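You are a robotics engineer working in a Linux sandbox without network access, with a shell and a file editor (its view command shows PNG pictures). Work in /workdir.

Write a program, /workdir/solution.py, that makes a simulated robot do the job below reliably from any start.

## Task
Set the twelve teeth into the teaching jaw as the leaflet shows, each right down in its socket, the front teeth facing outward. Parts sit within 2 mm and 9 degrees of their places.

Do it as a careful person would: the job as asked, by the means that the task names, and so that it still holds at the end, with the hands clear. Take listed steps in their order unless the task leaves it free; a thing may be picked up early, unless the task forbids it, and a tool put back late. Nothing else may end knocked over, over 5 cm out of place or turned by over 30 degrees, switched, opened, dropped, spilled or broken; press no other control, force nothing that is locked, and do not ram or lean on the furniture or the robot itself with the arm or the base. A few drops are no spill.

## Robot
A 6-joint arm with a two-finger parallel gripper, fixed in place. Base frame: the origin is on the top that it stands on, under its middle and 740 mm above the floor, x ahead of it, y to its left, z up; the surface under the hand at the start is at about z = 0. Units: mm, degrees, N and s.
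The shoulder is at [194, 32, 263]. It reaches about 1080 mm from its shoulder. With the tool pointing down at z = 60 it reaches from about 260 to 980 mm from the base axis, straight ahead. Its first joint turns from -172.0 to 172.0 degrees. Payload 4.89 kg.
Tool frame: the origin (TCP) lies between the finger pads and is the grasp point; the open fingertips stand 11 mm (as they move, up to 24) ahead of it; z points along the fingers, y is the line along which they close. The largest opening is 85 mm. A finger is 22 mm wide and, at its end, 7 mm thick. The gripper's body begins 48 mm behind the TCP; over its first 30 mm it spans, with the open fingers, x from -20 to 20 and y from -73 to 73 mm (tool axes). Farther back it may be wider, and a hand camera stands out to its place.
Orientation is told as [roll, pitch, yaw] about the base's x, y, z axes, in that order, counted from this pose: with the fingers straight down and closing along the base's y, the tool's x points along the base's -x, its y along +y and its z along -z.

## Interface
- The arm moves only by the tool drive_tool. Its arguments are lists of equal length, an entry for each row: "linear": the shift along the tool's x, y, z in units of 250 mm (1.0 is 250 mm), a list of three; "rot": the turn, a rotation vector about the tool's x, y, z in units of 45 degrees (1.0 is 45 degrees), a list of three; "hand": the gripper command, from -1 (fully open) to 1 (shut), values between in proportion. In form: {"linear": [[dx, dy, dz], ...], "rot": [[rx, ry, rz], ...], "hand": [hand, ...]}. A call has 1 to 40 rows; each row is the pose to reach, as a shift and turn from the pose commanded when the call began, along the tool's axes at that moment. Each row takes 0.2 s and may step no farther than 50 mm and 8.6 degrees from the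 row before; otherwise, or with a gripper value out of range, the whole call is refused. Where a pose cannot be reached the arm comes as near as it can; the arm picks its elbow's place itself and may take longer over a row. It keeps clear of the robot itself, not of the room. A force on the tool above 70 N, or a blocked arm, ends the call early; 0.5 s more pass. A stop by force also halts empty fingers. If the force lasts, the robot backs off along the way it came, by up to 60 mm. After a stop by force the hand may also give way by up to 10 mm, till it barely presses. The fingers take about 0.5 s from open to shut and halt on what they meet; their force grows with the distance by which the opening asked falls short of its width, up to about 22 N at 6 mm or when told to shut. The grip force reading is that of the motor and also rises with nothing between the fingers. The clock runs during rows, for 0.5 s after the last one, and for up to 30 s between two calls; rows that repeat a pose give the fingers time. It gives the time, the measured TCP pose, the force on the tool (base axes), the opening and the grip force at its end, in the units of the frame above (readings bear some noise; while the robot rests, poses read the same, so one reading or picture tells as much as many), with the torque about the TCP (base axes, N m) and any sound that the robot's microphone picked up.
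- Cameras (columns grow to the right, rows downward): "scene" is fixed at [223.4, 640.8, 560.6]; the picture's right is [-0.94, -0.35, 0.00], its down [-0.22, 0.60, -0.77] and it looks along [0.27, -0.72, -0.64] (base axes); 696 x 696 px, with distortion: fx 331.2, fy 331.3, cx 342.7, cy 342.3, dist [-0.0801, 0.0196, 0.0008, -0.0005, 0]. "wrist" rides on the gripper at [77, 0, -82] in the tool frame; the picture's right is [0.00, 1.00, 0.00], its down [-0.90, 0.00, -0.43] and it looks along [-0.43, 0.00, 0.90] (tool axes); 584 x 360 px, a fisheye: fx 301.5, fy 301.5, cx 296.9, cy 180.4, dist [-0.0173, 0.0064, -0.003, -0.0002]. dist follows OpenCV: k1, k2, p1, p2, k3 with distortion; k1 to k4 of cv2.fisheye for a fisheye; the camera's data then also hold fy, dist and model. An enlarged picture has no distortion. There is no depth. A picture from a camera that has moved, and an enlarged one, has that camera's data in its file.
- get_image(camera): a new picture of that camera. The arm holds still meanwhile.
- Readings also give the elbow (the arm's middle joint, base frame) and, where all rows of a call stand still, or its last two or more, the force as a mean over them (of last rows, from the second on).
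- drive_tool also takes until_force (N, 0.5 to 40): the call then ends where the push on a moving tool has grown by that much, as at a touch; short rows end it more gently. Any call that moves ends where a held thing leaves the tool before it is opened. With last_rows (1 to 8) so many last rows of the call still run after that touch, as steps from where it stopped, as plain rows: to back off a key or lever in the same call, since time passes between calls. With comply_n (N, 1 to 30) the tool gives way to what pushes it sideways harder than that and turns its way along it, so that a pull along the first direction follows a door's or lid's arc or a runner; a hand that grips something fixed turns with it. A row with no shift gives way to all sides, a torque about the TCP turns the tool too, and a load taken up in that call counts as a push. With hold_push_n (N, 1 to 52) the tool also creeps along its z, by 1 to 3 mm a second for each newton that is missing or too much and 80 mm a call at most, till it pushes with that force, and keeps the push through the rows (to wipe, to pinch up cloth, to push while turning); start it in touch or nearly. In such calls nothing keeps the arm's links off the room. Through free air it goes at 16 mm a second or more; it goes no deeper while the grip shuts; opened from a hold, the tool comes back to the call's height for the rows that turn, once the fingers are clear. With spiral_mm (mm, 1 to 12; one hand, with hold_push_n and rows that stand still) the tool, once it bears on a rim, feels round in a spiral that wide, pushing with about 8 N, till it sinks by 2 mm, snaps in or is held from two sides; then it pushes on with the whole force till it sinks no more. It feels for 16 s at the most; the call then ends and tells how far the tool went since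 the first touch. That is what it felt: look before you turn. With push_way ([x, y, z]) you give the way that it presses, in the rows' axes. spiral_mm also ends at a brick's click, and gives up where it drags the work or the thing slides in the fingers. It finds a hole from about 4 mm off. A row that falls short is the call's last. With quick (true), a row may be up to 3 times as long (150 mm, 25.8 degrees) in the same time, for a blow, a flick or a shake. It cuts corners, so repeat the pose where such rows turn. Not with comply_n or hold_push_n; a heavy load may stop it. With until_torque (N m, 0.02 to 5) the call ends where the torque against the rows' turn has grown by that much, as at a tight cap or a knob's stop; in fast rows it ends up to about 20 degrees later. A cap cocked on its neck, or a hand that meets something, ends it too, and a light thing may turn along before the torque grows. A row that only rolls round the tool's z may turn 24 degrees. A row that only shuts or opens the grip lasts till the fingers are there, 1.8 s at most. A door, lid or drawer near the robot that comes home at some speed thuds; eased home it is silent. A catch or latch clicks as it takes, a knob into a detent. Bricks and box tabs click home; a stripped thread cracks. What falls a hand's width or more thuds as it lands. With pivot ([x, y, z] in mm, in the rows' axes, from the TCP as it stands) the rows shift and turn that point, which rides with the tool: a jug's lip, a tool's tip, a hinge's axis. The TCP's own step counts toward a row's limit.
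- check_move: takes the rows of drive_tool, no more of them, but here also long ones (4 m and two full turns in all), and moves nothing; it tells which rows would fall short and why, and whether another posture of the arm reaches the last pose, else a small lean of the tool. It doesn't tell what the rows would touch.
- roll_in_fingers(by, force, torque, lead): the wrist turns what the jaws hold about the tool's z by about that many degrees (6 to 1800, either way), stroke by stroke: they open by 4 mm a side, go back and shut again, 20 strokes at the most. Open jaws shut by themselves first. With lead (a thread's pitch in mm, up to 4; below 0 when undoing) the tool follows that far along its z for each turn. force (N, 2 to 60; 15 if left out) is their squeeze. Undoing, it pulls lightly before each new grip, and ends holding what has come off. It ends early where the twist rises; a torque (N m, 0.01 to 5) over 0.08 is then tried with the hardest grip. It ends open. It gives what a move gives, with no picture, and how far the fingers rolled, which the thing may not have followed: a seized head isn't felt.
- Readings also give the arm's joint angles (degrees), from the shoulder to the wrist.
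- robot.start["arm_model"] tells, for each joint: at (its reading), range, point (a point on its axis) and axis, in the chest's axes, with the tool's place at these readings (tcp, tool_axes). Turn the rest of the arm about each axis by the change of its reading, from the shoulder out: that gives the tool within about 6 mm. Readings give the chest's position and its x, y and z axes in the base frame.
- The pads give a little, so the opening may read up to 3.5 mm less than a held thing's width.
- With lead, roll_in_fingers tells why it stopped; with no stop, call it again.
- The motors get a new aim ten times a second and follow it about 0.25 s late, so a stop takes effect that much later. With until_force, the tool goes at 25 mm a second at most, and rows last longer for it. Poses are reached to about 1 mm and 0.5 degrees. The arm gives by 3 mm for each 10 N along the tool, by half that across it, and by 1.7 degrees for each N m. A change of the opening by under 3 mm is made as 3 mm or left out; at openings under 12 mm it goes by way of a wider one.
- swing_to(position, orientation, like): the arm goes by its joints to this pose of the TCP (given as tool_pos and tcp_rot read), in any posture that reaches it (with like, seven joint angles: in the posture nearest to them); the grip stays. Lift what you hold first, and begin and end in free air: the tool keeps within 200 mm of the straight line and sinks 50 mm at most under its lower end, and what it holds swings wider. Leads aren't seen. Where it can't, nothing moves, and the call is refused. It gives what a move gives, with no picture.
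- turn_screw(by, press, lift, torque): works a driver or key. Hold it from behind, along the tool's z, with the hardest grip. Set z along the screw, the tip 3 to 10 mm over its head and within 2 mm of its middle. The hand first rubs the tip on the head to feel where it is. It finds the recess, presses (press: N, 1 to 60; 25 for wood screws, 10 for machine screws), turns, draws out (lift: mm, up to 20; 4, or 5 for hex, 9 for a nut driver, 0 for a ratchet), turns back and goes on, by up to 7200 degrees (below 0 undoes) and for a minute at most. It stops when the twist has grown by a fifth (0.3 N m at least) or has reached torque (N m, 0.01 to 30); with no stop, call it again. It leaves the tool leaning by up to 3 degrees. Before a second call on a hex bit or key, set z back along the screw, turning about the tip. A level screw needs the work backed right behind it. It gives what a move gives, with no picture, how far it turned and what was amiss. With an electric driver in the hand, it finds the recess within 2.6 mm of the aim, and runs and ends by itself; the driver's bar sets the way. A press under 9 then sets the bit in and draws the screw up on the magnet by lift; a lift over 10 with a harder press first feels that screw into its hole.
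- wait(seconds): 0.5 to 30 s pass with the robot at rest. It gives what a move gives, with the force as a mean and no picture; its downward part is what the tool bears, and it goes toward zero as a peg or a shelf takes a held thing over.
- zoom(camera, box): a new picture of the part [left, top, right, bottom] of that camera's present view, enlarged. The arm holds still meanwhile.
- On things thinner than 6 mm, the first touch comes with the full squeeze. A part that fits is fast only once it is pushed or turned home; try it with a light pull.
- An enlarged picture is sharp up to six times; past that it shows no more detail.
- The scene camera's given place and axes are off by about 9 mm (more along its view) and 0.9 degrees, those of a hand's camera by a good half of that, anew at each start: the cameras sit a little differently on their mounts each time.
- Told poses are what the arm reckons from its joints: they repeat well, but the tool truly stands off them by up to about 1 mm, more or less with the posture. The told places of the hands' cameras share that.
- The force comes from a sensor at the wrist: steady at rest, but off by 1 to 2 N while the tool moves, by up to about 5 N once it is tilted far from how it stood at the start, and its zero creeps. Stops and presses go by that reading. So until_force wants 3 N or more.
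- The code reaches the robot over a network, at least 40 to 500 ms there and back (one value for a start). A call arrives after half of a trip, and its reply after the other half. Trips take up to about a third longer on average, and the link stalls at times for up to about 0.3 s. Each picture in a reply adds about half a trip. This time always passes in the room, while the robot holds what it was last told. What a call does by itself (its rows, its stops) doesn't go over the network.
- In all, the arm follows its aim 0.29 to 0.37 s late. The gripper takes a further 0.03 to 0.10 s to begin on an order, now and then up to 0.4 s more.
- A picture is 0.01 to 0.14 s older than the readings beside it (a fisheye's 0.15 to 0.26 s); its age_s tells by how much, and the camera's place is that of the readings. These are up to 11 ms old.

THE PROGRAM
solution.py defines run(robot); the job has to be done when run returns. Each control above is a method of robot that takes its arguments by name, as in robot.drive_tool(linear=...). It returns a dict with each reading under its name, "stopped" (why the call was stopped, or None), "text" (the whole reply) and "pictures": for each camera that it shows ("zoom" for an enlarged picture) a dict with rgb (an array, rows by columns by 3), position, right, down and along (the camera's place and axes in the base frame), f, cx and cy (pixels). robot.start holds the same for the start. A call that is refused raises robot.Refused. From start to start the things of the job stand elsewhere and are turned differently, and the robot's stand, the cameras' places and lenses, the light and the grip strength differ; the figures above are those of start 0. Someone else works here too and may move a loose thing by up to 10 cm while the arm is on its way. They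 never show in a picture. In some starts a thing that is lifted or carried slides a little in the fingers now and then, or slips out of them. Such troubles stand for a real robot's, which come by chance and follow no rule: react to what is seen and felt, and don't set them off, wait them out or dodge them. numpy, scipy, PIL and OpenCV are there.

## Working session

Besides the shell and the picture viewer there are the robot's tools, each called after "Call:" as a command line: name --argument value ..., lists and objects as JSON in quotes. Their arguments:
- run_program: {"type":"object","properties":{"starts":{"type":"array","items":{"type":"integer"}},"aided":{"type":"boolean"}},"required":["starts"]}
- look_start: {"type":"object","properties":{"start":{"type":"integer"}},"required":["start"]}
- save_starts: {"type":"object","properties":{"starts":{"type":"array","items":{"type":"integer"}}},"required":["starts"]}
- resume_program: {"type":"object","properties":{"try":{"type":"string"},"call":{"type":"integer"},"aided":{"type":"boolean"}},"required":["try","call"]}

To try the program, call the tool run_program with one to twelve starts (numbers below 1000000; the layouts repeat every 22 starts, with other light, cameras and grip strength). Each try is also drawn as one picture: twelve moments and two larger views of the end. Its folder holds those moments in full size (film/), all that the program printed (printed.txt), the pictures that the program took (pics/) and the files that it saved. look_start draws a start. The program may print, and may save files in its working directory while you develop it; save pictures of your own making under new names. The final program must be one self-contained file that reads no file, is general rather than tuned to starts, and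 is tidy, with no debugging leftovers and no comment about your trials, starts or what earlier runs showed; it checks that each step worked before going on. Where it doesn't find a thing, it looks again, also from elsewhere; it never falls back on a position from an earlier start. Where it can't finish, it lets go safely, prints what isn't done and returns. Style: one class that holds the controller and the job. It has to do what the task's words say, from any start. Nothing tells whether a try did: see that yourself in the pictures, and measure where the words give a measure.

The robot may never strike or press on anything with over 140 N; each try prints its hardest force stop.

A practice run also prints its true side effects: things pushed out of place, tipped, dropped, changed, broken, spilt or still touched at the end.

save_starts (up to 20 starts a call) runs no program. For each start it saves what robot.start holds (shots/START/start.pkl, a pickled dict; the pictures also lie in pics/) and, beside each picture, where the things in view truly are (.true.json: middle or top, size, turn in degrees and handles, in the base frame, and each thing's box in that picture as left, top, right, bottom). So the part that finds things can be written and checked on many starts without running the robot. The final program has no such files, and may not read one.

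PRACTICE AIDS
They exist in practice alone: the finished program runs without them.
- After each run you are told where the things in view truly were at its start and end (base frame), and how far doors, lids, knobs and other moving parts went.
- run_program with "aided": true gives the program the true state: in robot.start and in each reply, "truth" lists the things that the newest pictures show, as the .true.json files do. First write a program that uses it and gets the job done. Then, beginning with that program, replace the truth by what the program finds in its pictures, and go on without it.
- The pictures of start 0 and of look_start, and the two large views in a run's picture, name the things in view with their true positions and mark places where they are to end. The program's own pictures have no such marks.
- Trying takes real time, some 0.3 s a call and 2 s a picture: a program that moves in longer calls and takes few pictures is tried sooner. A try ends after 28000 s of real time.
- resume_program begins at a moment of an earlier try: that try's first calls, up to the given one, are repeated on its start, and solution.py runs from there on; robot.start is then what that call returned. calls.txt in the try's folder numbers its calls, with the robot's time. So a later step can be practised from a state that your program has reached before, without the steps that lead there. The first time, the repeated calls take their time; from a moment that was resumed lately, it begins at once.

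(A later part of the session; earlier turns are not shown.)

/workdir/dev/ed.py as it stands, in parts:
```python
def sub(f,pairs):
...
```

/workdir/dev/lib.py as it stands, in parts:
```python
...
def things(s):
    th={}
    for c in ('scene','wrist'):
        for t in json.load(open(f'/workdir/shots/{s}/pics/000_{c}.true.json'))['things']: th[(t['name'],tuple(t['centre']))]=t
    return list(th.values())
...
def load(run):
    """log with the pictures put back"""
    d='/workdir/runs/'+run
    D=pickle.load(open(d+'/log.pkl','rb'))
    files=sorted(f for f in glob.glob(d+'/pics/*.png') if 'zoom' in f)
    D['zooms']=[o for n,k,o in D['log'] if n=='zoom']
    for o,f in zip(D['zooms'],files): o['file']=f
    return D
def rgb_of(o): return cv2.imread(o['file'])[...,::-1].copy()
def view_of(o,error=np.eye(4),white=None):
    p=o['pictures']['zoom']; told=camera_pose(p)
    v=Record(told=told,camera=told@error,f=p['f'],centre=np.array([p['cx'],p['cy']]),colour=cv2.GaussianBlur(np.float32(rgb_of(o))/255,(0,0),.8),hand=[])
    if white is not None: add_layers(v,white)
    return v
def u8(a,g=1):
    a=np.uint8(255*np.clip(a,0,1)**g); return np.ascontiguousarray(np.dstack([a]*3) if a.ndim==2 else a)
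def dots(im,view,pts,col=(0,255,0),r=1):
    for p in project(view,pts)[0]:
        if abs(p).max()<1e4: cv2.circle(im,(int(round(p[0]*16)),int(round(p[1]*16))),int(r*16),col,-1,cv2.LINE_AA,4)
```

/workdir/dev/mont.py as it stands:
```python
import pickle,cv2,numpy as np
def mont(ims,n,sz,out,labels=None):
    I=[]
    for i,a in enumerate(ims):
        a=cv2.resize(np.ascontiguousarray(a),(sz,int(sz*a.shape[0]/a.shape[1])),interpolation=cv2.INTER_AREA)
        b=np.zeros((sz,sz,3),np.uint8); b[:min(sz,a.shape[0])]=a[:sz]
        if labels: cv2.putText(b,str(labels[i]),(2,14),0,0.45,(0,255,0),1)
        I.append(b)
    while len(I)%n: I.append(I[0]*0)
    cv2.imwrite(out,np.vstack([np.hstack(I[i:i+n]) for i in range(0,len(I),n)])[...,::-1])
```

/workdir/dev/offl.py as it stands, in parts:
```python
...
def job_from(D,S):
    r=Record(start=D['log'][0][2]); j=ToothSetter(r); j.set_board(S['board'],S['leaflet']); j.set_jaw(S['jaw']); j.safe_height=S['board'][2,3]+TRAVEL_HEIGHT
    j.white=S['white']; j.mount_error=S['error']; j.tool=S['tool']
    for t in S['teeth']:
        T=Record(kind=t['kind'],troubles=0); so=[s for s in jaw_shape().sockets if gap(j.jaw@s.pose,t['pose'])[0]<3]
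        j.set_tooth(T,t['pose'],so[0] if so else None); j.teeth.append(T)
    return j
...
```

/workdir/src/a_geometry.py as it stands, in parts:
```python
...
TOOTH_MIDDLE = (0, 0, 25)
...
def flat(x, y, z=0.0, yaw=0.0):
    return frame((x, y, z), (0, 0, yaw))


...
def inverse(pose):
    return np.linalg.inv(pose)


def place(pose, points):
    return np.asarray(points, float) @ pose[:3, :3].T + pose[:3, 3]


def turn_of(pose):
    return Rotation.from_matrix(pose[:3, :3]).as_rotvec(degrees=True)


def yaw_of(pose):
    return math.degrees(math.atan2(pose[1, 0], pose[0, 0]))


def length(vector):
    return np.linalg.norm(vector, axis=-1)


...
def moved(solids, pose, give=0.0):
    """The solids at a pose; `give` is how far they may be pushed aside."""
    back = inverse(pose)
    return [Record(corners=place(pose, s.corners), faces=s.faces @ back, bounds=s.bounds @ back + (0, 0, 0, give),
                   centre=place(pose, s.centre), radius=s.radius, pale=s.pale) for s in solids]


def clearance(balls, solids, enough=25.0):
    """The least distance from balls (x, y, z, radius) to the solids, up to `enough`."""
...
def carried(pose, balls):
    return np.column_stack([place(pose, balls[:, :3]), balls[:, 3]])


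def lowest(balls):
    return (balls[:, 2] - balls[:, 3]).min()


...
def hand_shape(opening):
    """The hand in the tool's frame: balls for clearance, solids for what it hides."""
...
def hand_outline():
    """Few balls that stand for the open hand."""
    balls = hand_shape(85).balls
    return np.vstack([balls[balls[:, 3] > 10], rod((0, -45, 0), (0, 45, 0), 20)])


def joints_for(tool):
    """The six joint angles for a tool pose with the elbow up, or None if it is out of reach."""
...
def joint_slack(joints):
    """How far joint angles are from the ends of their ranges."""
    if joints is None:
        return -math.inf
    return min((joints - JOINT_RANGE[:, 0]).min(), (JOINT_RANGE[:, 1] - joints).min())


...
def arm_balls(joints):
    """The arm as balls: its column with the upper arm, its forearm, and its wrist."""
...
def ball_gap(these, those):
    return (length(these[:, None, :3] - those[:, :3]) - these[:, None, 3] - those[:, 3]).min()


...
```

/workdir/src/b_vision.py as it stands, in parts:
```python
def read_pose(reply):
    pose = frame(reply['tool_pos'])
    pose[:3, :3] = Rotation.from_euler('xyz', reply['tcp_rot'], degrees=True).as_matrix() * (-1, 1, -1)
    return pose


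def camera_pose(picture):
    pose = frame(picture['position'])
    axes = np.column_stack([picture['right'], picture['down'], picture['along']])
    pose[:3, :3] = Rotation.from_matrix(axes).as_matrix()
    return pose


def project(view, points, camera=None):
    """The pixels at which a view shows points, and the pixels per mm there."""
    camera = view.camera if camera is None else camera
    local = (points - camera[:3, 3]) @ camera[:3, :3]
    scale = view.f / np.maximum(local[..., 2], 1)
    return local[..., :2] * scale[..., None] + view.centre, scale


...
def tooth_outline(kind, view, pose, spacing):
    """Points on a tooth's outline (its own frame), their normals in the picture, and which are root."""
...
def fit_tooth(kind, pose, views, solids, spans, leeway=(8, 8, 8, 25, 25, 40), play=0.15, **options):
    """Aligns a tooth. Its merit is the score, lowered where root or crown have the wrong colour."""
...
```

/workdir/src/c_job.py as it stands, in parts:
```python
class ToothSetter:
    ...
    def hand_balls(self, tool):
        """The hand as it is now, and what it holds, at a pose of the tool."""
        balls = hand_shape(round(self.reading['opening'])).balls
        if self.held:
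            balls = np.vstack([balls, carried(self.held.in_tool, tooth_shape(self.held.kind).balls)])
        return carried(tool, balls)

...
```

```bash
cd /workdir && ls runs | tail -5; cat runs/014_start3/notes.txt | cut -c1-260; cat runs/014_start3/printed.txt | tail -30; cat dev/hook.py; cat dev/show.py; cat dev/lib.py; cat dev/ed.py; cat mk.sh
```

```text
010_start3
011_start3
012_start3
013_start3
014_start3
51 found molar 0.70 0.37 3
59 found premolar 0.79 0.43 3
67 found canine 0.84 0.38 3
76 found premolar 0.85 0.44 3
84 found incisor 0.88 0.52 3
92 found premolar 0.75 0.32 3
100 found incisor 0.70 0.35 3
109 found canine 0.85 0.41 3
117 found incisor 0.80 0.45 3
125 found incisor 0.69 0.36 3
133 found molar 0.67 0.14 3
141 found premolar 0.71 0.21 3
141 plan molar 11.73 socket 30.40 43.40 0.18
146 hover molar 0.77 0.13 0.62 101.00
148 grip 30.00 30.40 (0.41 0.19) (0.10 1.00 0.90)
151 held 0.49 0.86 81.00 (1.98 -0.10 -0.49) (-0.24 -21.10 0.06)
151 jaw 0.94 114.00 (-0.32 0.29 -0.00) -0.03
153 held 0.76 0.76 80.00 (0.16 0.11 -0.42) (-2.57 -1.85 -1.05)
153 jaw 0.86 111.00 (-0.03 0.40 -0.00) -0.06
155 held 0.80 0.80 79.00 (0.42 -0.19 0.03) (0.73 -0.16 0.36)
156 sink (1.16 0.09 15.09) stopped in row 11: the force on the tool changed by as much  (0.80 -0.20 0.90)
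159 held 0.85 0.85 77.00 (0.02 0.18 -0.25) (-0.57 -1.10 -0.90)
159 jaw 0.82 115.00 (0.34 -0.05 -0.00) -0.05
161 held 0.78 0.78 79.00 (0.42 -0.12 0.17) (3.10 1.05 3.15)
162 sink (1.19 -0.09 14.51) stopped in row 11: the force on the tool changed by as much  (1.30 -0.40 0.50)
165 held 0.80 0.80 82.00 (0.37 0.07 0.04) (-0.67 -0.65 -0.46)
165 jaw 0.82 110.00 (0.01 -0.10 -0.00) 0.12
167 held 0.83 0.83 77.00 (-0.09 0.08 -0.28) (-0.68 -1.03 0.43)
168 sink (0.27 -0.18 14.48) stopped in row 11: the force on the tool changed by as much  (1.70 -0.30 1.10)
169 PRINT Trying again, as the molar does not go in.
186 found molar 0.78 0.36 3
186 plan molar 141.82 0 42.70 55.70 46.24
190 hover molar 0.73 0.50 3.40 110.00
193 grip 43.70 42.70 (0.54 0.49) (1.20 -0.70 0.60)
197 held 0.79 0.79 109.00 (-0.78 -0.18 0.59) (1.80 -0.25 -1.50)
199 sink (-0.26 0.09 -0.88) None (-0.90 1.70 1.80)
202 PRINT Trying again, as the hand camera cannot be brought into place.
212 found molar 0.63 0.11 3
212 plan molar 11.94 socket 30.40 43.40 0.99
212 PRINT Trying again, as there is no free way for the arm.
222 found molar 0.80 0.37 3
222 plan molar 83.05 16 32.30 45.30 54.56
222 PRINT Trying again, as there is no free way for the arm.
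255 Traceback (most recent call last):
  File "solution.py", line 1498, in fill
    self.pick(plan)
    ~~~~~~~~~^^^^^^
  File "solution.py", line 1284, in pick
    self.travel(take.empty[-1])
    ~~~~~~~~~~~^^^^^^^^^^^^^^^^
  File "solution.py", line 886, in travel
    raise RuntimeError('there is no free way for the arm')
RuntimeError: there is no free way for the arm

During handling of the above exception, another exception occurred:

Traceback (most recent call last):
  File "solution.py", line 1559, in run
    job.run()
    ~~~~~~~^^
  File "solution.py", line 1516, in run
    self.fill(kind)
    ~~~~~~~~~^^^^^^
  File "solution.py", line 1506, in fill
    self.find_teeth(self.tool[:3, 3] * (1, 1, 0) + self.board[2, 3] * UP)
    ~~~~~~~~~~~~~~~^^^^^^^^^^^^^^^^^^^^^^^^^^^^^^^^^^^^^^^^^^^^^^^^^^^^^^
  File "solution.py", line 1129, in find_teeth
    self.search(spots, lean)
    ~~~~~~~~~~~^^^^^^^^^^^^^
  File "solution.py", line 1107, in search
    views.append(self.look(spot, 195, 400, lean, views[-1:] if lean else ()))
                 ~~~~~~~~~^^^^^^^^^^^^^^^^^^^^^^^^^^^^^^^^^^^^^^^^^^^^^^^^^^
  File "solution.py", line 934, in look
    self.follow(way)
    ~~~~~~~~~~~^^^^^
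  File "solution.py", line 881, in follow
    raise RuntimeError(f'the arm stopped on its way: {stop}')
RuntimeError: the arm stopped on its way: stopped in row 3: the arm was blocked (upper arm on something outside); the commanded pose is now the measured one

Trying again, as the molar does not go in.
Trying again, as the hand camera cannot be brought into place.
Trying again, as there is no free way for the arm.
Trying again, as there is no free way for the arm.
^^^^^^^^^^^^^^^^^^^^^^^^^^^^^^^^^^^^^^^^^^^^^^^^^^^^^
  File "solution.py", line 1129, in find_teeth
    self.search(spots, lean)
    ~~~~~~~~~~~^^^^^^^^^^^^^
  File "solution.py", line 1107, in search
    views.append(self.look(spot, 195, 400, lean, views[-1:] if lean else ()))
                 ~~~~~~~~~^^^^^^^^^^^^^^^^^^^^^^^^^^^^^^^^^^^^^^^^^^^^^^^^^^
  File "solution.py", line 934, in look
    self.follow(way)
    ~~~~~~~~~~~^^^^^
  File "solution.py", line 881, in follow
    raise RuntimeError(f'the arm stopped on its way: {stop}')
RuntimeError: the arm stopped on its way: stopped in row 3: the arm was blocked (upper arm on something outside); the commanded pose is now the measured one

cpu 39 seated 0


# ---- dev hook (not part of the final program)
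import pickle, time, traceback
np.set_printoptions(precision=1, suppress=True, linewidth=200)
class Proxy:
    def __init__(s, r):
        s.r = r; s.start = r.start; s.Refused = r.Refused; s.log = [('start', {}, r.start)]; s.truth = r.start.get('truth'); s.npic = 0
    def __getattr__(s, name):
        def call(**k):
            o = getattr(s.r, name)(**k)
            c = dict(o)
            if o.get('pictures'):
                c['pictures'] = {n: {a: b for a, b in p.items() if a != 'rgb'} for n, p in o['pictures'].items()}
            s.log.append((name, k, c))
            if o.get('truth') is not None: s.truth = o['truth']
            return o
        return call
def dump(job):
    return dict(board=job.board, jaw=job.jaw, leaflet=job.leaflet, white=job.white, error=job.mount_error, tool=job.tool,
                teeth=[{k: v for k, v in vars(t).items() if k not in ('solids', 'socket')} for t in job.teeth])
def fmt(w):
    if isinstance(w, (float, np.floating)): return '%.2f' % w
    if isinstance(w, (tuple, list, np.ndarray)): return '(' + ' '.join(fmt(x) for x in w) + ')'
    return str(w)
def run(robot):
    p = Proxy(robot); job = ToothSetter(p); t0 = time.process_time(); notes = []; scenes = []
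    def note(*w, **k):
        notes.append(dict(call=len(p.log) - 1, text=' '.join(fmt(x) for x in w), w=w, tool=job.tool, truth=p.truth, **k))
        if w[0] == 'plan': scenes.append(dump(job))
    job.note = note
    import builtins
    globals()['print'] = lambda *a: (notes.append(dict(call=len(p.log) - 1, text='PRINT ' + ' '.join(map(str, a)), w=('print',))), builtins.print(str(a[0])[:110]))
    try:
        job.run()
    except Exception:
        builtins.print(traceback.format_exc()[-700:]); notes.append(dict(call=len(p.log) - 1, text=traceback.format_exc(), w=('crash',)))
    finally:
        pickle.dump(dict(log=p.log, state=dump(job), notes=notes, scenes=scenes), open('log.pkl', 'wb'))
        open('notes.txt', 'w').write(''.join('%d %s\n' % (n['call'], n['text']) for n in notes))
        builtins.print('cpu %.0f' % (time.process_time() - t0), 'seated', sum(bool(t.socket) for t in job.teeth))
exec(open('/workdir/dev/lib.py').read())
D=load(sys.argv[1]); a,b=int(sys.argv[2]),int(sys.argv[3]); ims=[];lab=[]; quiet=len(sys.argv)>4
kind=None
for i,(n,k,o) in enumerate(D['log']):
    for N in D['notes']:
        if N['call']==i and N['w'][0] in('plan','found'): kind=N['w'][1]
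    if not a<=i<=b: continue
    if n=='zoom':
        v=view_of(o,D['state']['error']); im=u8(np.float32(rgb_of(o))/255,.75)
        for N in D['notes']:
            if N['call']==i and 'pose' in N and N['w'][0]!='plan':
                kd=N.get('kind') or [M['w'][1] for M in D['notes'] if M['w'][0] in('plan','found') and (M['call']<i or M is N)][-1]
                dots(im,v,place(N['pose'],tooth_outline(kd,v,N['pose'],2.)[0]),(0,255,0),1.2)
        ims.append(im); lab.append(i)
    elif not quiet: print(i,n[:5],len(k.get('hand',[])),k.get('until_force',''),o.get('tool_pos'),o.get('tcp_rot'),o.get('opening'),o.get('ft_force'),(o.get('stopped') or '')[:70])
n=min(6,len(ims)); mont(ims[:36],n,min(480,1680//n),'m1.png',lab)
import sys,pickle,json,glob,time
sys.path.insert(0,'/workdir/dev')
from mont import mont
for _f in sorted(glob.glob('/workdir/src/[a-c]_*.py')): exec(compile(open(_f).read(),_f,'exec'))
np.set_printoptions(precision=2,suppress=True,linewidth=160)
def things(s):
    th={}
    for c in ('scene','wrist'):
        for t in json.load(open(f'/workdir/shots/{s}/pics/000_{c}.true.json'))['things']: th[(t['name'],tuple(t['centre']))]=t
    return list(th.values())
import os
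def load(run):
    """log with the pictures put back"""
    d='/workdir/runs/'+run
    D=pickle.load(open(d+'/log.pkl','rb'))
    files=sorted(f for f in glob.glob(d+'/pics/*.png') if 'zoom' in f)
    D['zooms']=[o for n,k,o in D['log'] if n=='zoom']
    for o,f in zip(D['zooms'],files): o['file']=f
    return D
def rgb_of(o): return cv2.imread(o['file'])[...,::-1].copy()
def view_of(o,error=np.eye(4),white=None):
    p=o['pictures']['zoom']; told=camera_pose(p)
    v=Record(told=told,camera=told@error,f=p['f'],centre=np.array([p['cx'],p['cy']]),colour=cv2.GaussianBlur(np.float32(rgb_of(o))/255,(0,0),.8),hand=[])
    if white is not None: add_layers(v,white)
    return v
def u8(a,g=1):
    a=np.uint8(255*np.clip(a,0,1)**g); return np.ascontiguousarray(np.dstack([a]*3) if a.ndim==2 else a)
def dots(im,view,pts,col=(0,255,0),r=1):
    for p in project(view,pts)[0]:
        if abs(p).max()<1e4: cv2.circle(im,(int(round(p[0]*16)),int(round(p[1]*16))),int(r*16),col,-1,cv2.LINE_AA,4)
def sub(f,pairs):
    f={'a':'/workdir/src/a_geometry.py','b':'/workdir/src/b_vision.py','c':'/workdir/src/c_job.py'}.get(f,f)
    s=open(f).read()
    for a,b in pairs:
        if isinstance(a,tuple):
            i=s.index(a[0]); j=s.index(a[1],i); s=s[:i]+b+s[j:]
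        else:
            assert a in s,a
            s=s.replace(a,b)
    open(f,'w').write(s)
#!/bin/sh
cd /workdir
if [ "$1" = final ]; then cat src/a_* src/b_* src/c_* > solution.py; else cat src/a_* src/b_* src/c_* dev/hook.py > solution.py; fi
python3 -m py_compile solution.py && wc -l solution.py
```

```bash
cd /workdir && ls runs/014_start3 runs/014_start3/film; cat dev/offl.py; cat dev/cmp.py
```

```text
runs/014_start3:
calls.txt
film
film.png
log.pkl
notes.txt
pics
printed.txt
solution.py

runs/014_start3/film:
00_0s.png
01_24s.png
02_51s.png
03_77s.png
04_113s.png
05_151s.png
06_206s.png
07_271s.png
08_343s.png
09_433s.png
10_541s.png
11_671s.png
exec(open('/workdir/dev/lib.py').read())
def job_from(D,S):
    r=Record(start=D['log'][0][2]); j=ToothSetter(r); j.set_board(S['board'],S['leaflet']); j.set_jaw(S['jaw']); j.safe_height=S['board'][2,3]+TRAVEL_HEIGHT
    j.white=S['white']; j.mount_error=S['error']; j.tool=S['tool']
    for t in S['teeth']:
        T=Record(kind=t['kind'],troubles=0); so=[s for s in jaw_shape().sockets if gap(j.jaw@s.pose,t['pose'])[0]<3]
        j.set_tooth(T,t['pose'],so[0] if so else None); j.teeth.append(T)
    return j
def simulate(j,verbose=True):
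    ok=True
    for kind in TEETH:
        for _ in range(14):
            if not j.socket_seats(kind): break
            t=time.time(); p=j.next_move(kind)
            if p is None: print(kind,'NO PLAN %.1fs'%(time.time()-t),[(place(inverse(j.board),place(x.pose,TOOTH_MIDDLE)).round(),x.pose[2,:3]) for x in j.teeth if x.kind==kind and not x.socket]); ok=False; break
            g=inverse(p.tooth.pose)@p.take.empty[0]
            if verbose or p.cost>45 or time.time()-t>3: print(p.tooth.kind,'socket' if p.seat.socket else p.seat.depth,'cost %.0f w %.1f open %.1f tilts %.0f %.0f'%(p.cost,p.width,p.take.opening,tilt_of(p.take.empty[0]),tilt_of(p.seat.pose@g)),'y',g[:3,1],'tip',place(g,(0,0,fingertip(p.width))),'%.1fs'%(time.time()-t))
            j.set_tooth(p.tooth,p.seat.pose,p.seat.socket)
    return ok
if __name__=='__main__':
    for run in sys.argv[1:]:
        D=load(run); print('==',run); simulate(job_from(D,D['scenes'][0] if D.get('scenes') else D['state']),len(sys.argv)==2)
exec(open('/workdir/dev/lib.py').read())
H={'molar':43,'premolar':45,'canine':53,'incisor':48}
def truth_of(D):
    th={}
    for n,k,o in D['log']:
        for t in o.get('truth') or []: th[(t['name'],tuple(t['centre']))]=t
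    return list(th.values())
for run in sys.argv[1:]:
    D=load(run); S=D['state']; T=truth_of(D)
    print('==',run,'calls',len(D['log']),'white',S['white'],'err',S['error'][:3,3],turn_of(S['error']))
    if S['jaw'] is None: continue
    g=lambda n:[t for t in T if t['name']==n][-1]
    def rel(P,t): return place(inverse(P),t['centre']).round(1),round((t['yaw']-yaw_of(P)+180)%360-180,1)
    print(' jaw z %.1f'%S['jaw'][2,3],*rel(S['jaw'],g('teaching jaw')),'board',*rel(S['board'],g('tooth board')),'leaflet',*rel(S['leaflet'],g('leaflet')))
    for t in S['teeth']:
        P=t['pose']; c=place(P,(0,0,H[t['kind']]/2))
        u=min(T,key=lambda u:length(u['centre']-c)); tilt=angle(P[:3,2],UP); dy=(yaw_of(P)-u['yaw']+180)%360-180
        if not TEETH[t['kind']].keyed: dy=(dy+90)%180-90
        bad=u['name']!='model '+t['kind'] or length(c-u['centre'])>1.6 or abs(tilt-u['tilt'])>4 or (abs(dy)>5 and u['tilt']<30) or t['merit']<.6 or t['lead']<.06
        if bad or len(sys.argv)==2: print('  ',t['kind'][:3],u['name'][6:9],c.round(),c-u['centre'],'tilt %.1f'%tilt,u['tilt'],'dyaw %.1f'%dy,'merit %.2f lead %.2f'%(t['merit'],t['lead']),t['nviews'],'BAD'*bool(bad))
```

```bash
cd /workdir && python3 dev/show.py 014_start3 144 169; python3 - <<'E'
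exec(open('/workdir/dev/lib.py').read())
D=load('014_start3')
for i in (149,150,156,):
    print(i, D['log'][i][2]['text'][:900]); print(len(D['log'][i][1]['hand']), np.array(D['log'][i][1]['linear'])[[0,1,-1]]*250)
E
```

```text
144 drive 13  [396.0, -767.2, 115.5] [0.0, 0.0, 0.1] 85.3 [-0.5, 0.9, 0.3] 
145 drive 3  [396.0, -767.2, 115.5] [0.0, 0.0, 0.0] 43.3 [-0.5, 0.8, 0.1] 
147 drive 18 4 [396.3, -767.0, 48.4] [0.0, 0.5, 0.0] 43.3 [0.0, 0.6, 1.2] 
148 drive 3  [396.3, -767.0, 48.6] [0.0, 0.5, 0.0] 30.0 [0.1, 1.0, 0.9] 
149 drive 13  [397.3, -767.1, 141.7] [0.0, 0.5, 0.0] 30.0 [0.1, 0.4, 0.1] 
150 drive 17  [256.1, -520.4, 140.7] [0.0, 0.0, 1.5] 30.0 [0.4, 0.3, -0.3] 
152 drive 9  [262.8, -519.5, 141.2] [0.4, 20.8, 1.8] 30.0 [0.1, 0.3, 0.2] 
154 drive 12 4 [263.1, -521.5, 106.7] [3.1, 23.1, 3.3] 30.0 [0.5, -0.7, -0.3] 
156 drive 16 9 [264.4, -520.3, 93.5] [2.4, 23.3, 3.0] 30.0 [0.8, -0.2, 0.9] stopped in row 11: the force on the tool changed by as much as was ask
157 drive 10  [263.2, -519.1, 156.4] [2.4, 22.8, 3.0] 30.0 [0.2, -0.3, -0.4] 
158 drive 5  [263.6, -520.7, 141.5] [2.4, 23.3, 3.0] 30.0 [0.5, 0.4, 0.6] 
160 drive 12 4 [263.3, -521.1, 106.0] [3.0, 23.7, 4.4] 30.0 [-0.1, -0.6, -0.2] 
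162 drive 16 9 [264.0, -520.2, 93.0] [-0.3, 23.2, -0.6] 30.0 [1.3, -0.4, 0.5] stopped in row 11: the force on the tool changed by as much as was ask
163 drive 10  [262.4, -516.5, 155.7] [-0.3, 23.2, -0.6] 30.0 [0.4, -0.6, -0.1] 
164 drive 5  [262.3, -519.9, 141.4] [-0.3, 23.2, -0.6] 30.0 [0.3, 0.1, 0.6] 
166 drive 12 4 [263.0, -520.9, 106.6] [0.3, 23.7, 0.6] 30.0 [-0.1, -0.3, -0.4] 
168 drive 16 9 [263.5, -520.9, 93.0] [1.0, 24.7, 0.5] 30.0 [1.7, -0.3, 1.1] stopped in row 11: the force on the tool changed by as much as was ask
169 drive 10  [264.4, -521.0, 155.3] [1.1, 24.8, 0.5] 30.0 [-0.4, -0.5, -0.1] 
149 time_s: 398.4
tool_pos: [397.3, -767.1, 141.7]
tcp_rot: [0.0, 0.5, 0.0]
ft_force: [0.1, 0.4, 0.1]
ft_torque: [-0.05, 0.03, 0.01]
opening: 30.0
grasp_force: 32.4
joint angles: [-75.3, 56.2, 0.0, 50.9, 107.1, 90.5, -75.4]
elbow: [156.0, -340.0, 498.9]
joints allow a turn about the tool's z of: [250.0, -100.0]
chest position: [-0.1, 0.1, 263.0]
chest axes: [[1.0, 0.0, 0.0], [0.0, 1.0, 0.0], [0.0, 0.0, 1.0]]
13 [[ -0.    -0.02  -7.67]
 [ -0.01  -0.05 -15.33]
 [ -0.04  -0.29 -93.25]]
150 time_s: 402.8
tool_pos: [256.1, -520.4, 140.7]
tcp_rot: [0.0, 0.0, 1.5]
ft_force: [0.4, 0.3, -0.3]
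mean force: [0.05, 0.78, -0.08]
ft_torque: [-0.05, 0.05, 0.02]
opening: 30.0
grasp_force: 32.9
joint angles: [-83.3, 22.0, 0.0, 112.3, 134.4, 90.0, -84.8]
elbow: [86.1, -157.9, 657.1]
joints allow a turn about the tool's z of: [260.0, -90.0]
chest position: [-0.1, 0.1, 263.0]
chest axes: [[1.0, 0.0, 0.0], [0.0, 1.0, 0.0], [0.0, 0.0, 1.0]]
17 [[ -0.     0.     0.  ]
 [ 11.94  11.66  -2.36]
 [141.43 246.61   1.18]]
156 time_s: 412.9
tool_pos: [264.4, -520.3, 93.5]
tcp_rot: [2.4, 23.3, 3.0]
ft_force: [0.8, -0.2, 0.9]
ft_torque: [0.0, -0.01, 0.06]
opening: 30.0
grasp_force: 32.8
joint angles: [-73.0, 32.6, 0.0, 105.4, 129.5, 111.9, -73.9]
elbow: [132.9, -217.1, 621.1]
joints allow a turn about the tool's z of: [250.0, -100.0]
chest position: [-0.1, 0.1, 263.0]
chest axes: [[1.0, 0.0, 0.0], [0.0, 1.0, 0.0], [0.0, 0.0, 1.0]]
stopped in row 11: the force on the tool changed by as much as was asked; the commanded pose now lies on the row's line, as far along as the tool got
16 [[ -0.75   0.28   1.61]
 [ -1.51   0.56   3.23]
 [-11.6   -0.35  26.7 ]]
```

View /workdir/m1.png

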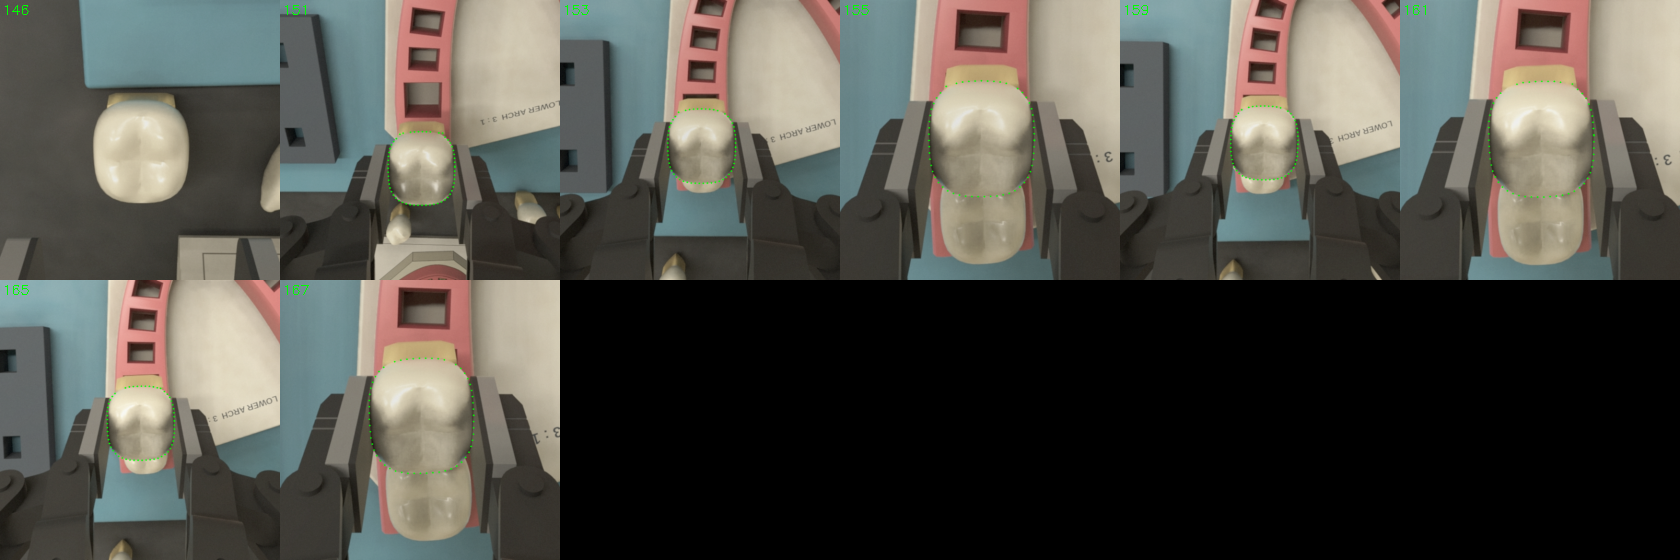

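```bash
cd /workdir && cat > dev/h1.py <<'E'
exec(open('/workdir/dev/offl.py').read().split("if __name__")[0])
D=load('014_start3'); S=D['scenes'][0]; j=job_from(D,S)
P=[n for n in D['notes'] if n['w'][0]=='plan'][0]['pose']
tool=lambda i: read_pose(D['log'][i][2])
in_tool=inverse(tool(148))@P
o=D['log'][151][2]; v=view_of(o,S['error'],S['white']); T=tool(150); v.hand=moved(hand_shape(30).solids,T)
E=T@in_tool
fit=fit_tooth('molar',E,[v],[],(2.5,1.6,1),(0.3,0.3,0.6,4,4,6),play=0.01)
print(fit.merit,fit.score,place(inverse(E)@fit.pose,TOOTH_MIDDLE)-TOOTH_MIDDLE,turn_of(inverse(E)@fit.pose))
ims=[]
for Q in (E,fit.pose):
    im=u8(np.float32(rgb_of(o))/255,.75); dots(im,v,place(Q,tooth_outline('molar',v,Q,1.5)[0]),(0,255,0),1); 
    c=project(v,place(Q,TOOTH_MIDDLE))[0].astype(int); ims.append(im[c[1]-130:c[1]+130,c[0]-130:c[0]+130])
ims.append(u8(v.root)[c[1]-130:c[1]+130,c[0]-130:c[0]+130])
mont(ims,3,520,'m1.png',[0,1,2])
E
python3 dev/h1.py
```

```text
0.48014709333592565 0.6683644600812775 [-0.39 -0.24 -0.78] [-2.54  6.93 -0.93]
```

View /workdir/m1.png

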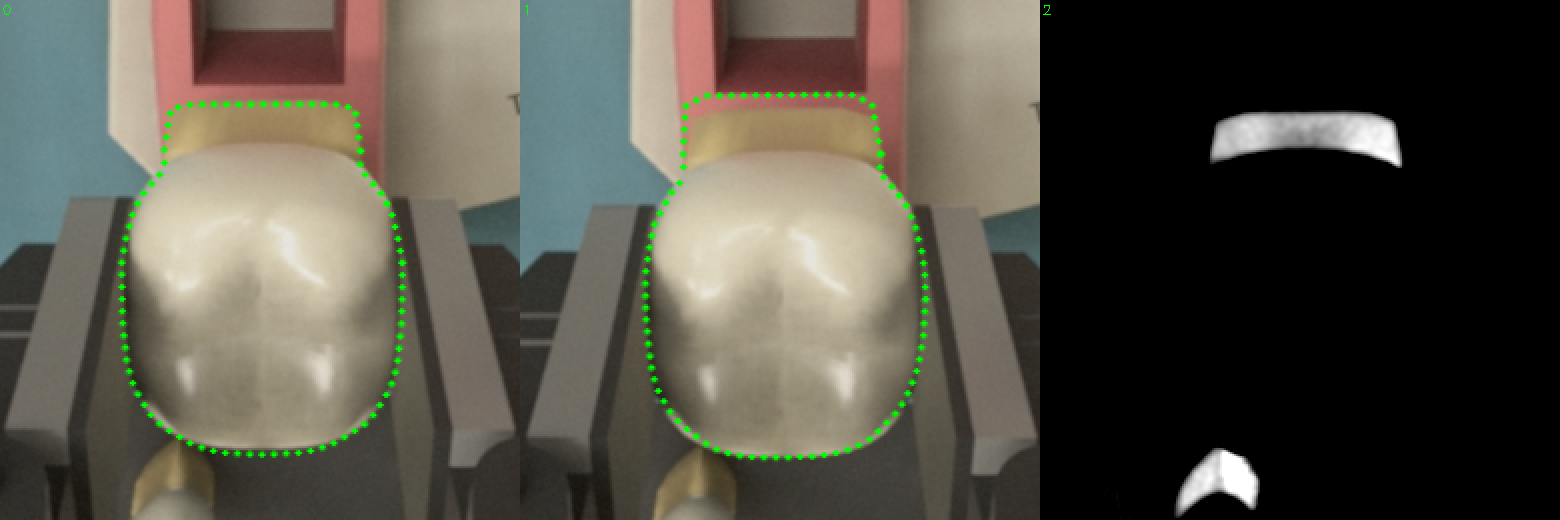

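```bash
cd /workdir && cat > dev/h2.py <<'E'
exec(open('/workdir/dev/offl.py').read().split("if __name__")[0])
D=load('014_start3'); S=D['state']; j=job_from(D,S)
print('board',S['board'][:3,3],yaw_of(S['board']))
for i in list(range(169,176))+list(range(197,215))+list(range(246,256)):
    n,k,o=D['log'][i]
    if n=='zoom': continue
    T=read_pose(o); j.reading=o; j.tool=T
    J=joints_for(T); c,f,w=arm_balls(J); hand=carried(T,hand_outline()); b=j.hand_balls(T)
    print(i,len(k['hand']),o['tool_pos'],o['tcp_rot'],o['joint angles'],'sl j%.0f self %.0f %.0f furn %.0f col %.0f low %.0f hand %.0f'%(joint_slack(J),ball_gap(np.vstack([hand,w]),c)-9,ball_gap(hand,f)-7,clearance(np.vstack([f,w]),j.furniture)-15,clearance(c[6:],j.furniture[1:],200),lowest(b)-j.safe_height,clearance(b,j.furniture)-10))
print(D['log'][255][2]['text'])
E
python3 dev/h2.py
```

```text
board [ 264.68 -460.44    0.58] -88.60358201064336
169 10 [264.4, -521.0, 155.3] [1.1, 24.8, 0.5] [-72.5, 27.0, 0.0, 102.9, 121.1, 113.3, -71.0] sl j53 self 261 41 furn 10 col 184 low 38 hand 15
170 20 [82.6, -726.7, 159.5] [-3.6, 3.8, -71.7] [-97.2, 40.9, 0.0, 76.5, 115.5, 94.9, -25.5] sl j64 self 272 83 furn 10 col 166 low 43 hand 15
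171 8 [11.7, -766.8, 163.4] [0.2, 0.0, -89.9] [-103.7, 44.7, 0.0, 69.4, 113.9, 89.8, -13.8] sl j57 self 271 96 furn 10 col 141 low 49 hand 15
172 20 [11.5, -766.3, 66.2] [-0.3, 0.0, -89.9] [-103.6, 51.3, 0.0, 72.8, 124.2, 90.3, -13.7] sl j54 self 273 96 furn 10 col 143 low -48 hand 15
173 10 [12.2, -767.5, 47.2] [0.3, 0.0, -90.4] [-103.7, 53.0, 0.0, 72.9, 125.8, 89.7, -13.2] sl j52 self 273 96 furn 10 col 141 low -67 hand 13
174 3 [12.3, -767.4, 47.1] [0.3, 0.0, -90.4] [-103.7, 53.0, 0.0, 72.8, 125.8, 89.8, -13.2] sl j52 self 273 96 furn 10 col 141 low -55 hand 15
175 8 [12.3, -766.2, 163.7] [-0.2, -0.1, -89.9] [-103.5, 44.5, 0.0, 69.7, 114.3, 90.2, -13.6] sl j58 self 271 96 furn 10 col 141 low 62 hand 15
198 18 [1.4, -576.6, 59.1] [11.8, 51.6, -81.2] [-105.9, 58.4, 0.0, 62.4, 68.6, 97.7, -15.2] sl j47 self 271 82 furn 10 col 135 low -57 hand 15
199 16 [0.6, -576.6, 30.2] [11.8, 51.6, -81.2] [-105.9, 60.7, 0.0, 62.4, 71.0, 97.7, -15.2] sl j44 self 271 83 furn 10 col 135 low -86 hand -6
200 3 [0.6, -576.6, 30.2] [11.8, 51.6, -81.2] [-105.9, 60.7, 0.0, 62.4, 71.0, 97.8, -15.2] sl j44 self 271 83 furn 10 col 135 low -86 hand -6
201 12 [0.6, -577.4, 118.2] [11.7, 51.5, -81.3] [-105.9, 54.1, 0.0, 61.1, 63.3, 97.7, -15.2] sl j49 self 272 79 furn 10 col 133 low 2 hand 15
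203 1 [0.8, -577.3, 120.1] [11.7, 51.5, -81.3] [-105.9, 54.0, 0.0, 61.1, 63.1, 97.7, -15.2] sl j49 self 272 79 furn 10 col 133 low 4 hand 15
204 12 [28.4, -600.4, 288.9] [0.4, 26.0, -39.9] [-97.3, 25.9, 0.0, 80.8, 91.7, 111.5, -54.5] sl j55 self 270 41 furn 9 col 168 low 175 hand 15
205 3 [28.3, -600.4, 288.9] [0.4, 26.0, -39.9] [-97.3, 25.9, 0.0, 80.8, 91.7, 111.5, -54.5] sl j55 self 270 41 furn 9 col 168 low 183 hand 15
207 12 [23.4, -599.5, 114.6] [0.2, 26.2, -59.5] [-99.7, 38.8, 0.0, 86.6, 104.7, 106.5, -37.2] sl j60 self 271 53 furn 10 col 157 low 9 hand 15
209 16 [43.7, -565.6, 113.0] [-0.1, 26.2, -0.2] [-94.4, 29.8, 0.0, 111.4, 143.4, 116.1, -94.8] sl j50 self 245 57 furn 10 col 171 low 8 hand 15
211 9 [41.8, -554.3, 112.9] [0.6, 26.1, 20.5] [-95.7, 27.7, 0.0, 119.4, 158.9, 113.6, -118.5] sl j42 self 223 68 furn 10 col 170 low 7 hand 15
213 9 [69.8, -531.7, 288.6] [0.1, 26.1, 39.8] [-95.3, 4.1, 0.0, 118.9, 142.1, 108.1, -138.2] sl j35 self 222 74 furn 10 col 170 low 183 hand 15
246 18 [-106.7, -893.1, 110.3] [0.5, -3.8, -179.5] [-108.1, 72.0, 0.0, 24.6, 98.3, 93.4, 71.3] sl j13 self 270 92 furn 10 col 126 low 8 hand 15
248 20 [-131.6, -879.2, 169.2] [5.7, -8.4, -97.6] [-112.9, 61.1, 0.0, 39.5, 107.2, 82.3, -15.3] sl j28 self 271 104 furn 10 col 107 low 61 hand 15
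249 13 [-138.4, -864.9, 108.0] [0.0, -16.2, -59.5] [-115.3, 60.1, 0.0, 52.5, 121.9, 76.6, -54.7] sl j41 self 272 110 furn 10 col 99 low 4 hand 15
251 20 [270.0, -581.7, 267.3] [0.2, 0.6, -121.0] [-82.9, 19.8, 0.0, 93.2, 112.7, 89.5, 38.2] sl j68 self 270 96 furn 10 col 179 low 166 hand 15
252 20 [292.1, -154.0, 254.7] [-0.2, -16.1, -179.8] [-50.8, -20.6, 0.0, 133.9, 102.8, 102.3, 130.2] sl j27 self 139 79 furn 10 col 60 low 150 hand 15
253 2 [293.4, -152.3, 252.9] [-0.2, -15.9, -179.4] [-50.4, -20.6, 0.0, 134.2, 103.4, 102.2, 130.1] sl j27 self 139 80 furn 10 col 60 low 149 hand 15
255 20 [293.6, -152.6, 253.0] [-0.2, -15.9, -179.4] [-50.5, -20.5, 0.0, 134.2, 103.4, 102.2, 130.0] sl j27 self 139 80 furn 10 col 61 low 149 hand 15
time_s: 670.4
tool_pos: [293.6, -152.6, 253.0]
tcp_rot: [-0.2, -15.9, -179.4]
ft_force: [-0.4, -0.1, 0.9]
ft_torque: [0.02, -0.08, 0.03]
opening: 85.3
grasp_force: 0.0
joint angles: [-50.5, -20.5, 0.0, 134.2, 103.4, 102.2, 130.0]
elbow: [-28.9, 118.9, 661.0]
joints allow a turn about the tool's z of: [40.0, -300.0]
the upper arm leant on something, up to 75 N
chest position: [-0.1, 0.1, 263.0]
chest axes: [[1.0, 0.0, -0.0001], [0.0, 1.0, 0.0002], [0.0001, -0.0002, 1.0]]
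hardest press of base, trunk or arm so far: 74 N
stops so far: 1
stopped in row 3: the arm was blocked (upper arm on something outside); the commanded pose is now the measured one
```

View /workdir/runs/014_start3/film.png

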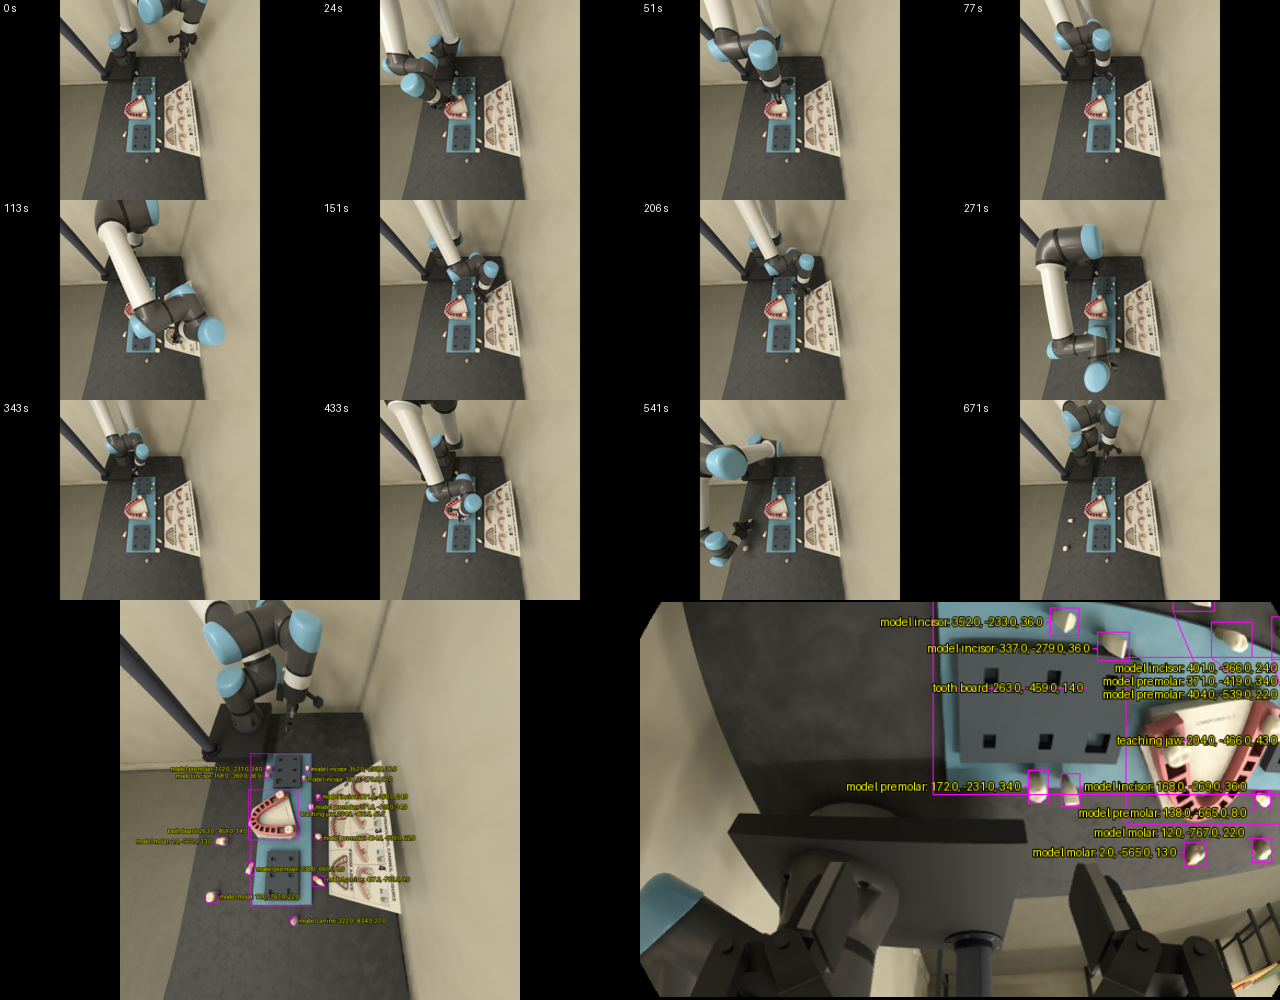

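```bash
cd /workdir && cat > dev/h3.py <<'E'
exec(open('/workdir/dev/lib.py').read())
ims=[]
for s in (3,0,10,5,17,8):
    S=pickle.load(open(f'shots/{s}/start.pkl','rb')); p=S['pictures']['scene']; im=u8(p['rgb']/255.,.7)
    C=camera_pose(p); th=things(s); b=[t for t in th if t['name']=='tooth board'][0]; l=[t for t in th if t['name']=='leaflet'][0]
    B=flat(*b['centre'][:2],0,b['yaw'])
    if place(inverse(B),l['centre'])[1]<0: B=B@flat(0,0,0,180)
    print(s,p['position'],'base in board',inverse(B)[:2,3],yaw_of(inverse(B)),p.get('model'))
    def pr(P):
        L=place(inverse(C),P); ok=L[:,2]>50; K=np.array([[p['f'],0,p['cx']],[0,p.get('fy',p['f']),p['cy']],[0,0,1.]])
        ok&=length(L[:,:2])<1.6*L[:,2]
        return cv2.projectPoints(L[ok],np.zeros(3),np.zeros(3),K,np.array(p.get('dist',[0]*5),float))[0][:,0] if ok.any() else []
    def line(a,b,col):
        for q in pr(np.linspace(a,b,60)): cv2.circle(im,(int(q[0]),int(q[1])),1,col,-1)
    for z in (0,-740): line(place(B,(-800,-900,z)),place(B,(-800,420,z)),(255,0,0)); line(place(B,(900,420,z)),place(B,(-800,420,z)),(255,0,0))
    line(place(B,(-800,420,0)),place(B,(-800,420,1000)),(255,0,0))
    line(place(B,(-650,-390,0)),place(B,(-650,400,0)),(0,255,0))
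    line((-90,-160,100),(-90,-160,1000),(255,255,0))
    ims.append(im)
mont(ims,3,600,'m1.png',[3,0,10,5,17,8])
E
python3 dev/h3.py
```

```text
Traceback (most recent call last):
  File "/workdir/dev/h3.py", line 5, in <module>
    C=camera_pose(p); th=things(s); b=[t for t in th if t['name']=='tooth board'][0]; l=[t for t in th if t['name']=='leaflet'][0]
                                      ~~~~~~~~~~~~~~~~~~~~~~~~~~~~~~~~~~~~~~~~~~~^^^
IndexError: list index out of range
```

View /workdir/m1.png

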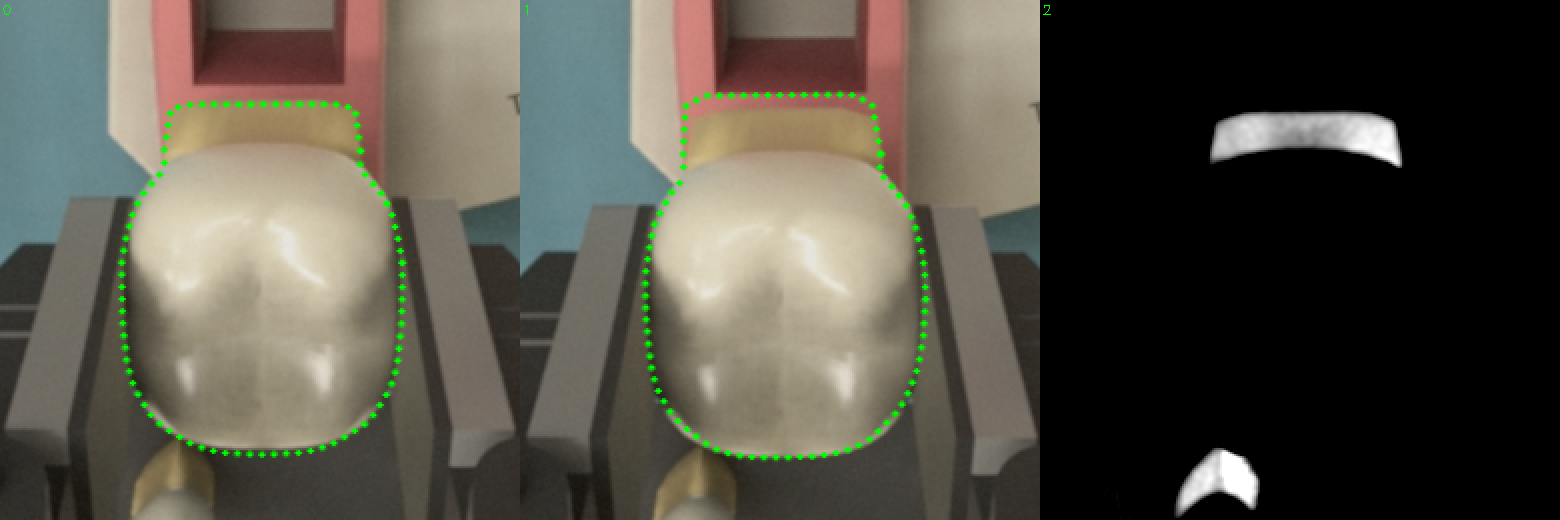

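```bash
cd /workdir && python3 - <<'E'
exec(open('/workdir/dev/lib.py').read())
for s in range(22):
    th=things(s); print(s,[(t['name'][:7],np.round(t['centre'][:2]).tolist(),t['yaw']) for t in th if not t['name'].startswith('model')])
E
```

```text
0 [('teachin', [587.0, -146.0], -166.0)]
1 [('teachin', [427.0, -299.0], 171.0), ('tooth b', [426.0, -302.0], 171.0)]
2 [('teachin', [577.0, -262.0], 165.0), ('leaflet', [606.0, -499.0], -173.0), ('tooth b', [570.0, -208.0], -173.0)]
3 [('teachin', [204.0, -466.0], -72.0), ('leaflet', [544.0, -543.0], -91.0)]
4 [('teachin', [576.0, -146.0], -166.0), ('tooth b', [537.0, -78.0], -166.0)]
5 [('teachin', [348.0, -449.0], -80.0), ('tooth b', [351.0, -448.0], -80.0)]
6 [('teachin', [146.0, -569.0], 2.0), ('tooth b', [247.0, -568.0], -85.0), ('leaflet', [536.0, -412.0], -83.0)]
7 [('teachin', [522.0, -238.0], -18.0), ('tooth b', [519.0, -324.0], 177.0), ('leaflet', [503.0, -578.0], 178.0)]
8 [('teachin', [494.0, 94.0], -19.0), ('leaflet', [500.0, 427.0], -15.0), ('tooth b', [509.0, 147.0], -11.0)]
9 [('teachin', [501.0, -205.0], -43.0), ('tooth b', [503.0, -203.0], -43.0), ('leaflet', [646.0, 78.0], -48.0)]
10 [('teachin', [556.0, -110.0], 8.0), ('tooth b', [555.0, -107.0], 8.0)]
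11 [('teachin', [584.0, -9.0], -72.0), ('tooth b', [603.0, 46.0], -149.0)]
12 [('teachin', [275.0, 541.0], 85.0), ('tooth b', [272.0, 542.0], 85.0), ('leaflet', [-39.0, 526.0], 87.0)]
13 [('teachin', [524.0, -269.0], 177.0), ('leaflet', [519.0, -540.0], 174.0), ('tooth b', [524.0, -272.0], 177.0)]
14 [('teachin', [470.0, -355.0], -166.0), ('leaflet', [397.0, -607.0], 172.0), ('tooth b', [473.0, -319.0], 171.0)]
15 [('teachin', [474.0, -257.0], -20.0), ('leaflet', [497.0, -590.0], 169.0)]
16 [('teachin', [526.0, -104.0], 178.0), ('tooth b', [534.0, -179.0], -176.0), ('leaflet', [556.0, -493.0], -176.0)]
17 [('teachin', [462.0, -459.0], 118.0), ('leaflet', [139.0, -471.0], 104.0)]
18 [('teachin', [143.0, 580.0], 143.0), ('leaflet', [-137.0, 664.0], 52.0), ('tooth b', [136.0, 538.0], 54.0)]
19 [('teachin', [324.0, -475.0], 100.0), ('tooth b', [322.0, -475.0], 100.0), ('leaflet', [50.0, -570.0], 104.0)]
20 [('teachin', [443.0, -385.0], -20.0), ('leaflet', [422.0, -686.0], 171.0)]
21 [('teachin', [504.0, -232.0], 125.0)]
```

```bash
cd /workdir && python3 - <<'E'
exec(open('dev/ed.py').read())
sub('dev/h3.py',[("(3,0,10,5,17,8):","(3,6,8,9,12,19):"),("[3,0,10,5,17,8]","[3,6,8,9,12,19]"),("th=things(s);","th=things(s)+[dict(name='tooth board',centre=[263,-459],yaw=-88.6)];")])
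E
python3 dev/h3.py
```

```text
3 [ 399.9 -645.2  716.9] base in board [-465.29 -251.71] 88.6 radial
6 [ 395.8 -645.5  552.3] base in board [-587.37 -196.56] 85.0 radial
8 [ 401.7 -489.7  561.3] base in board [-471.6  -241.42] 11.0 radial
9 [  56.  -497.1  717.9] base in board [-506.32 -194.58] 43.0 radial
12 [ 54.2 646.9 717.2] base in board [-563.64  223.73] -85.0 radial
19 [ 223.9 -647.4  556.9] base in board [523.7  234.63] -100.0 radial
```

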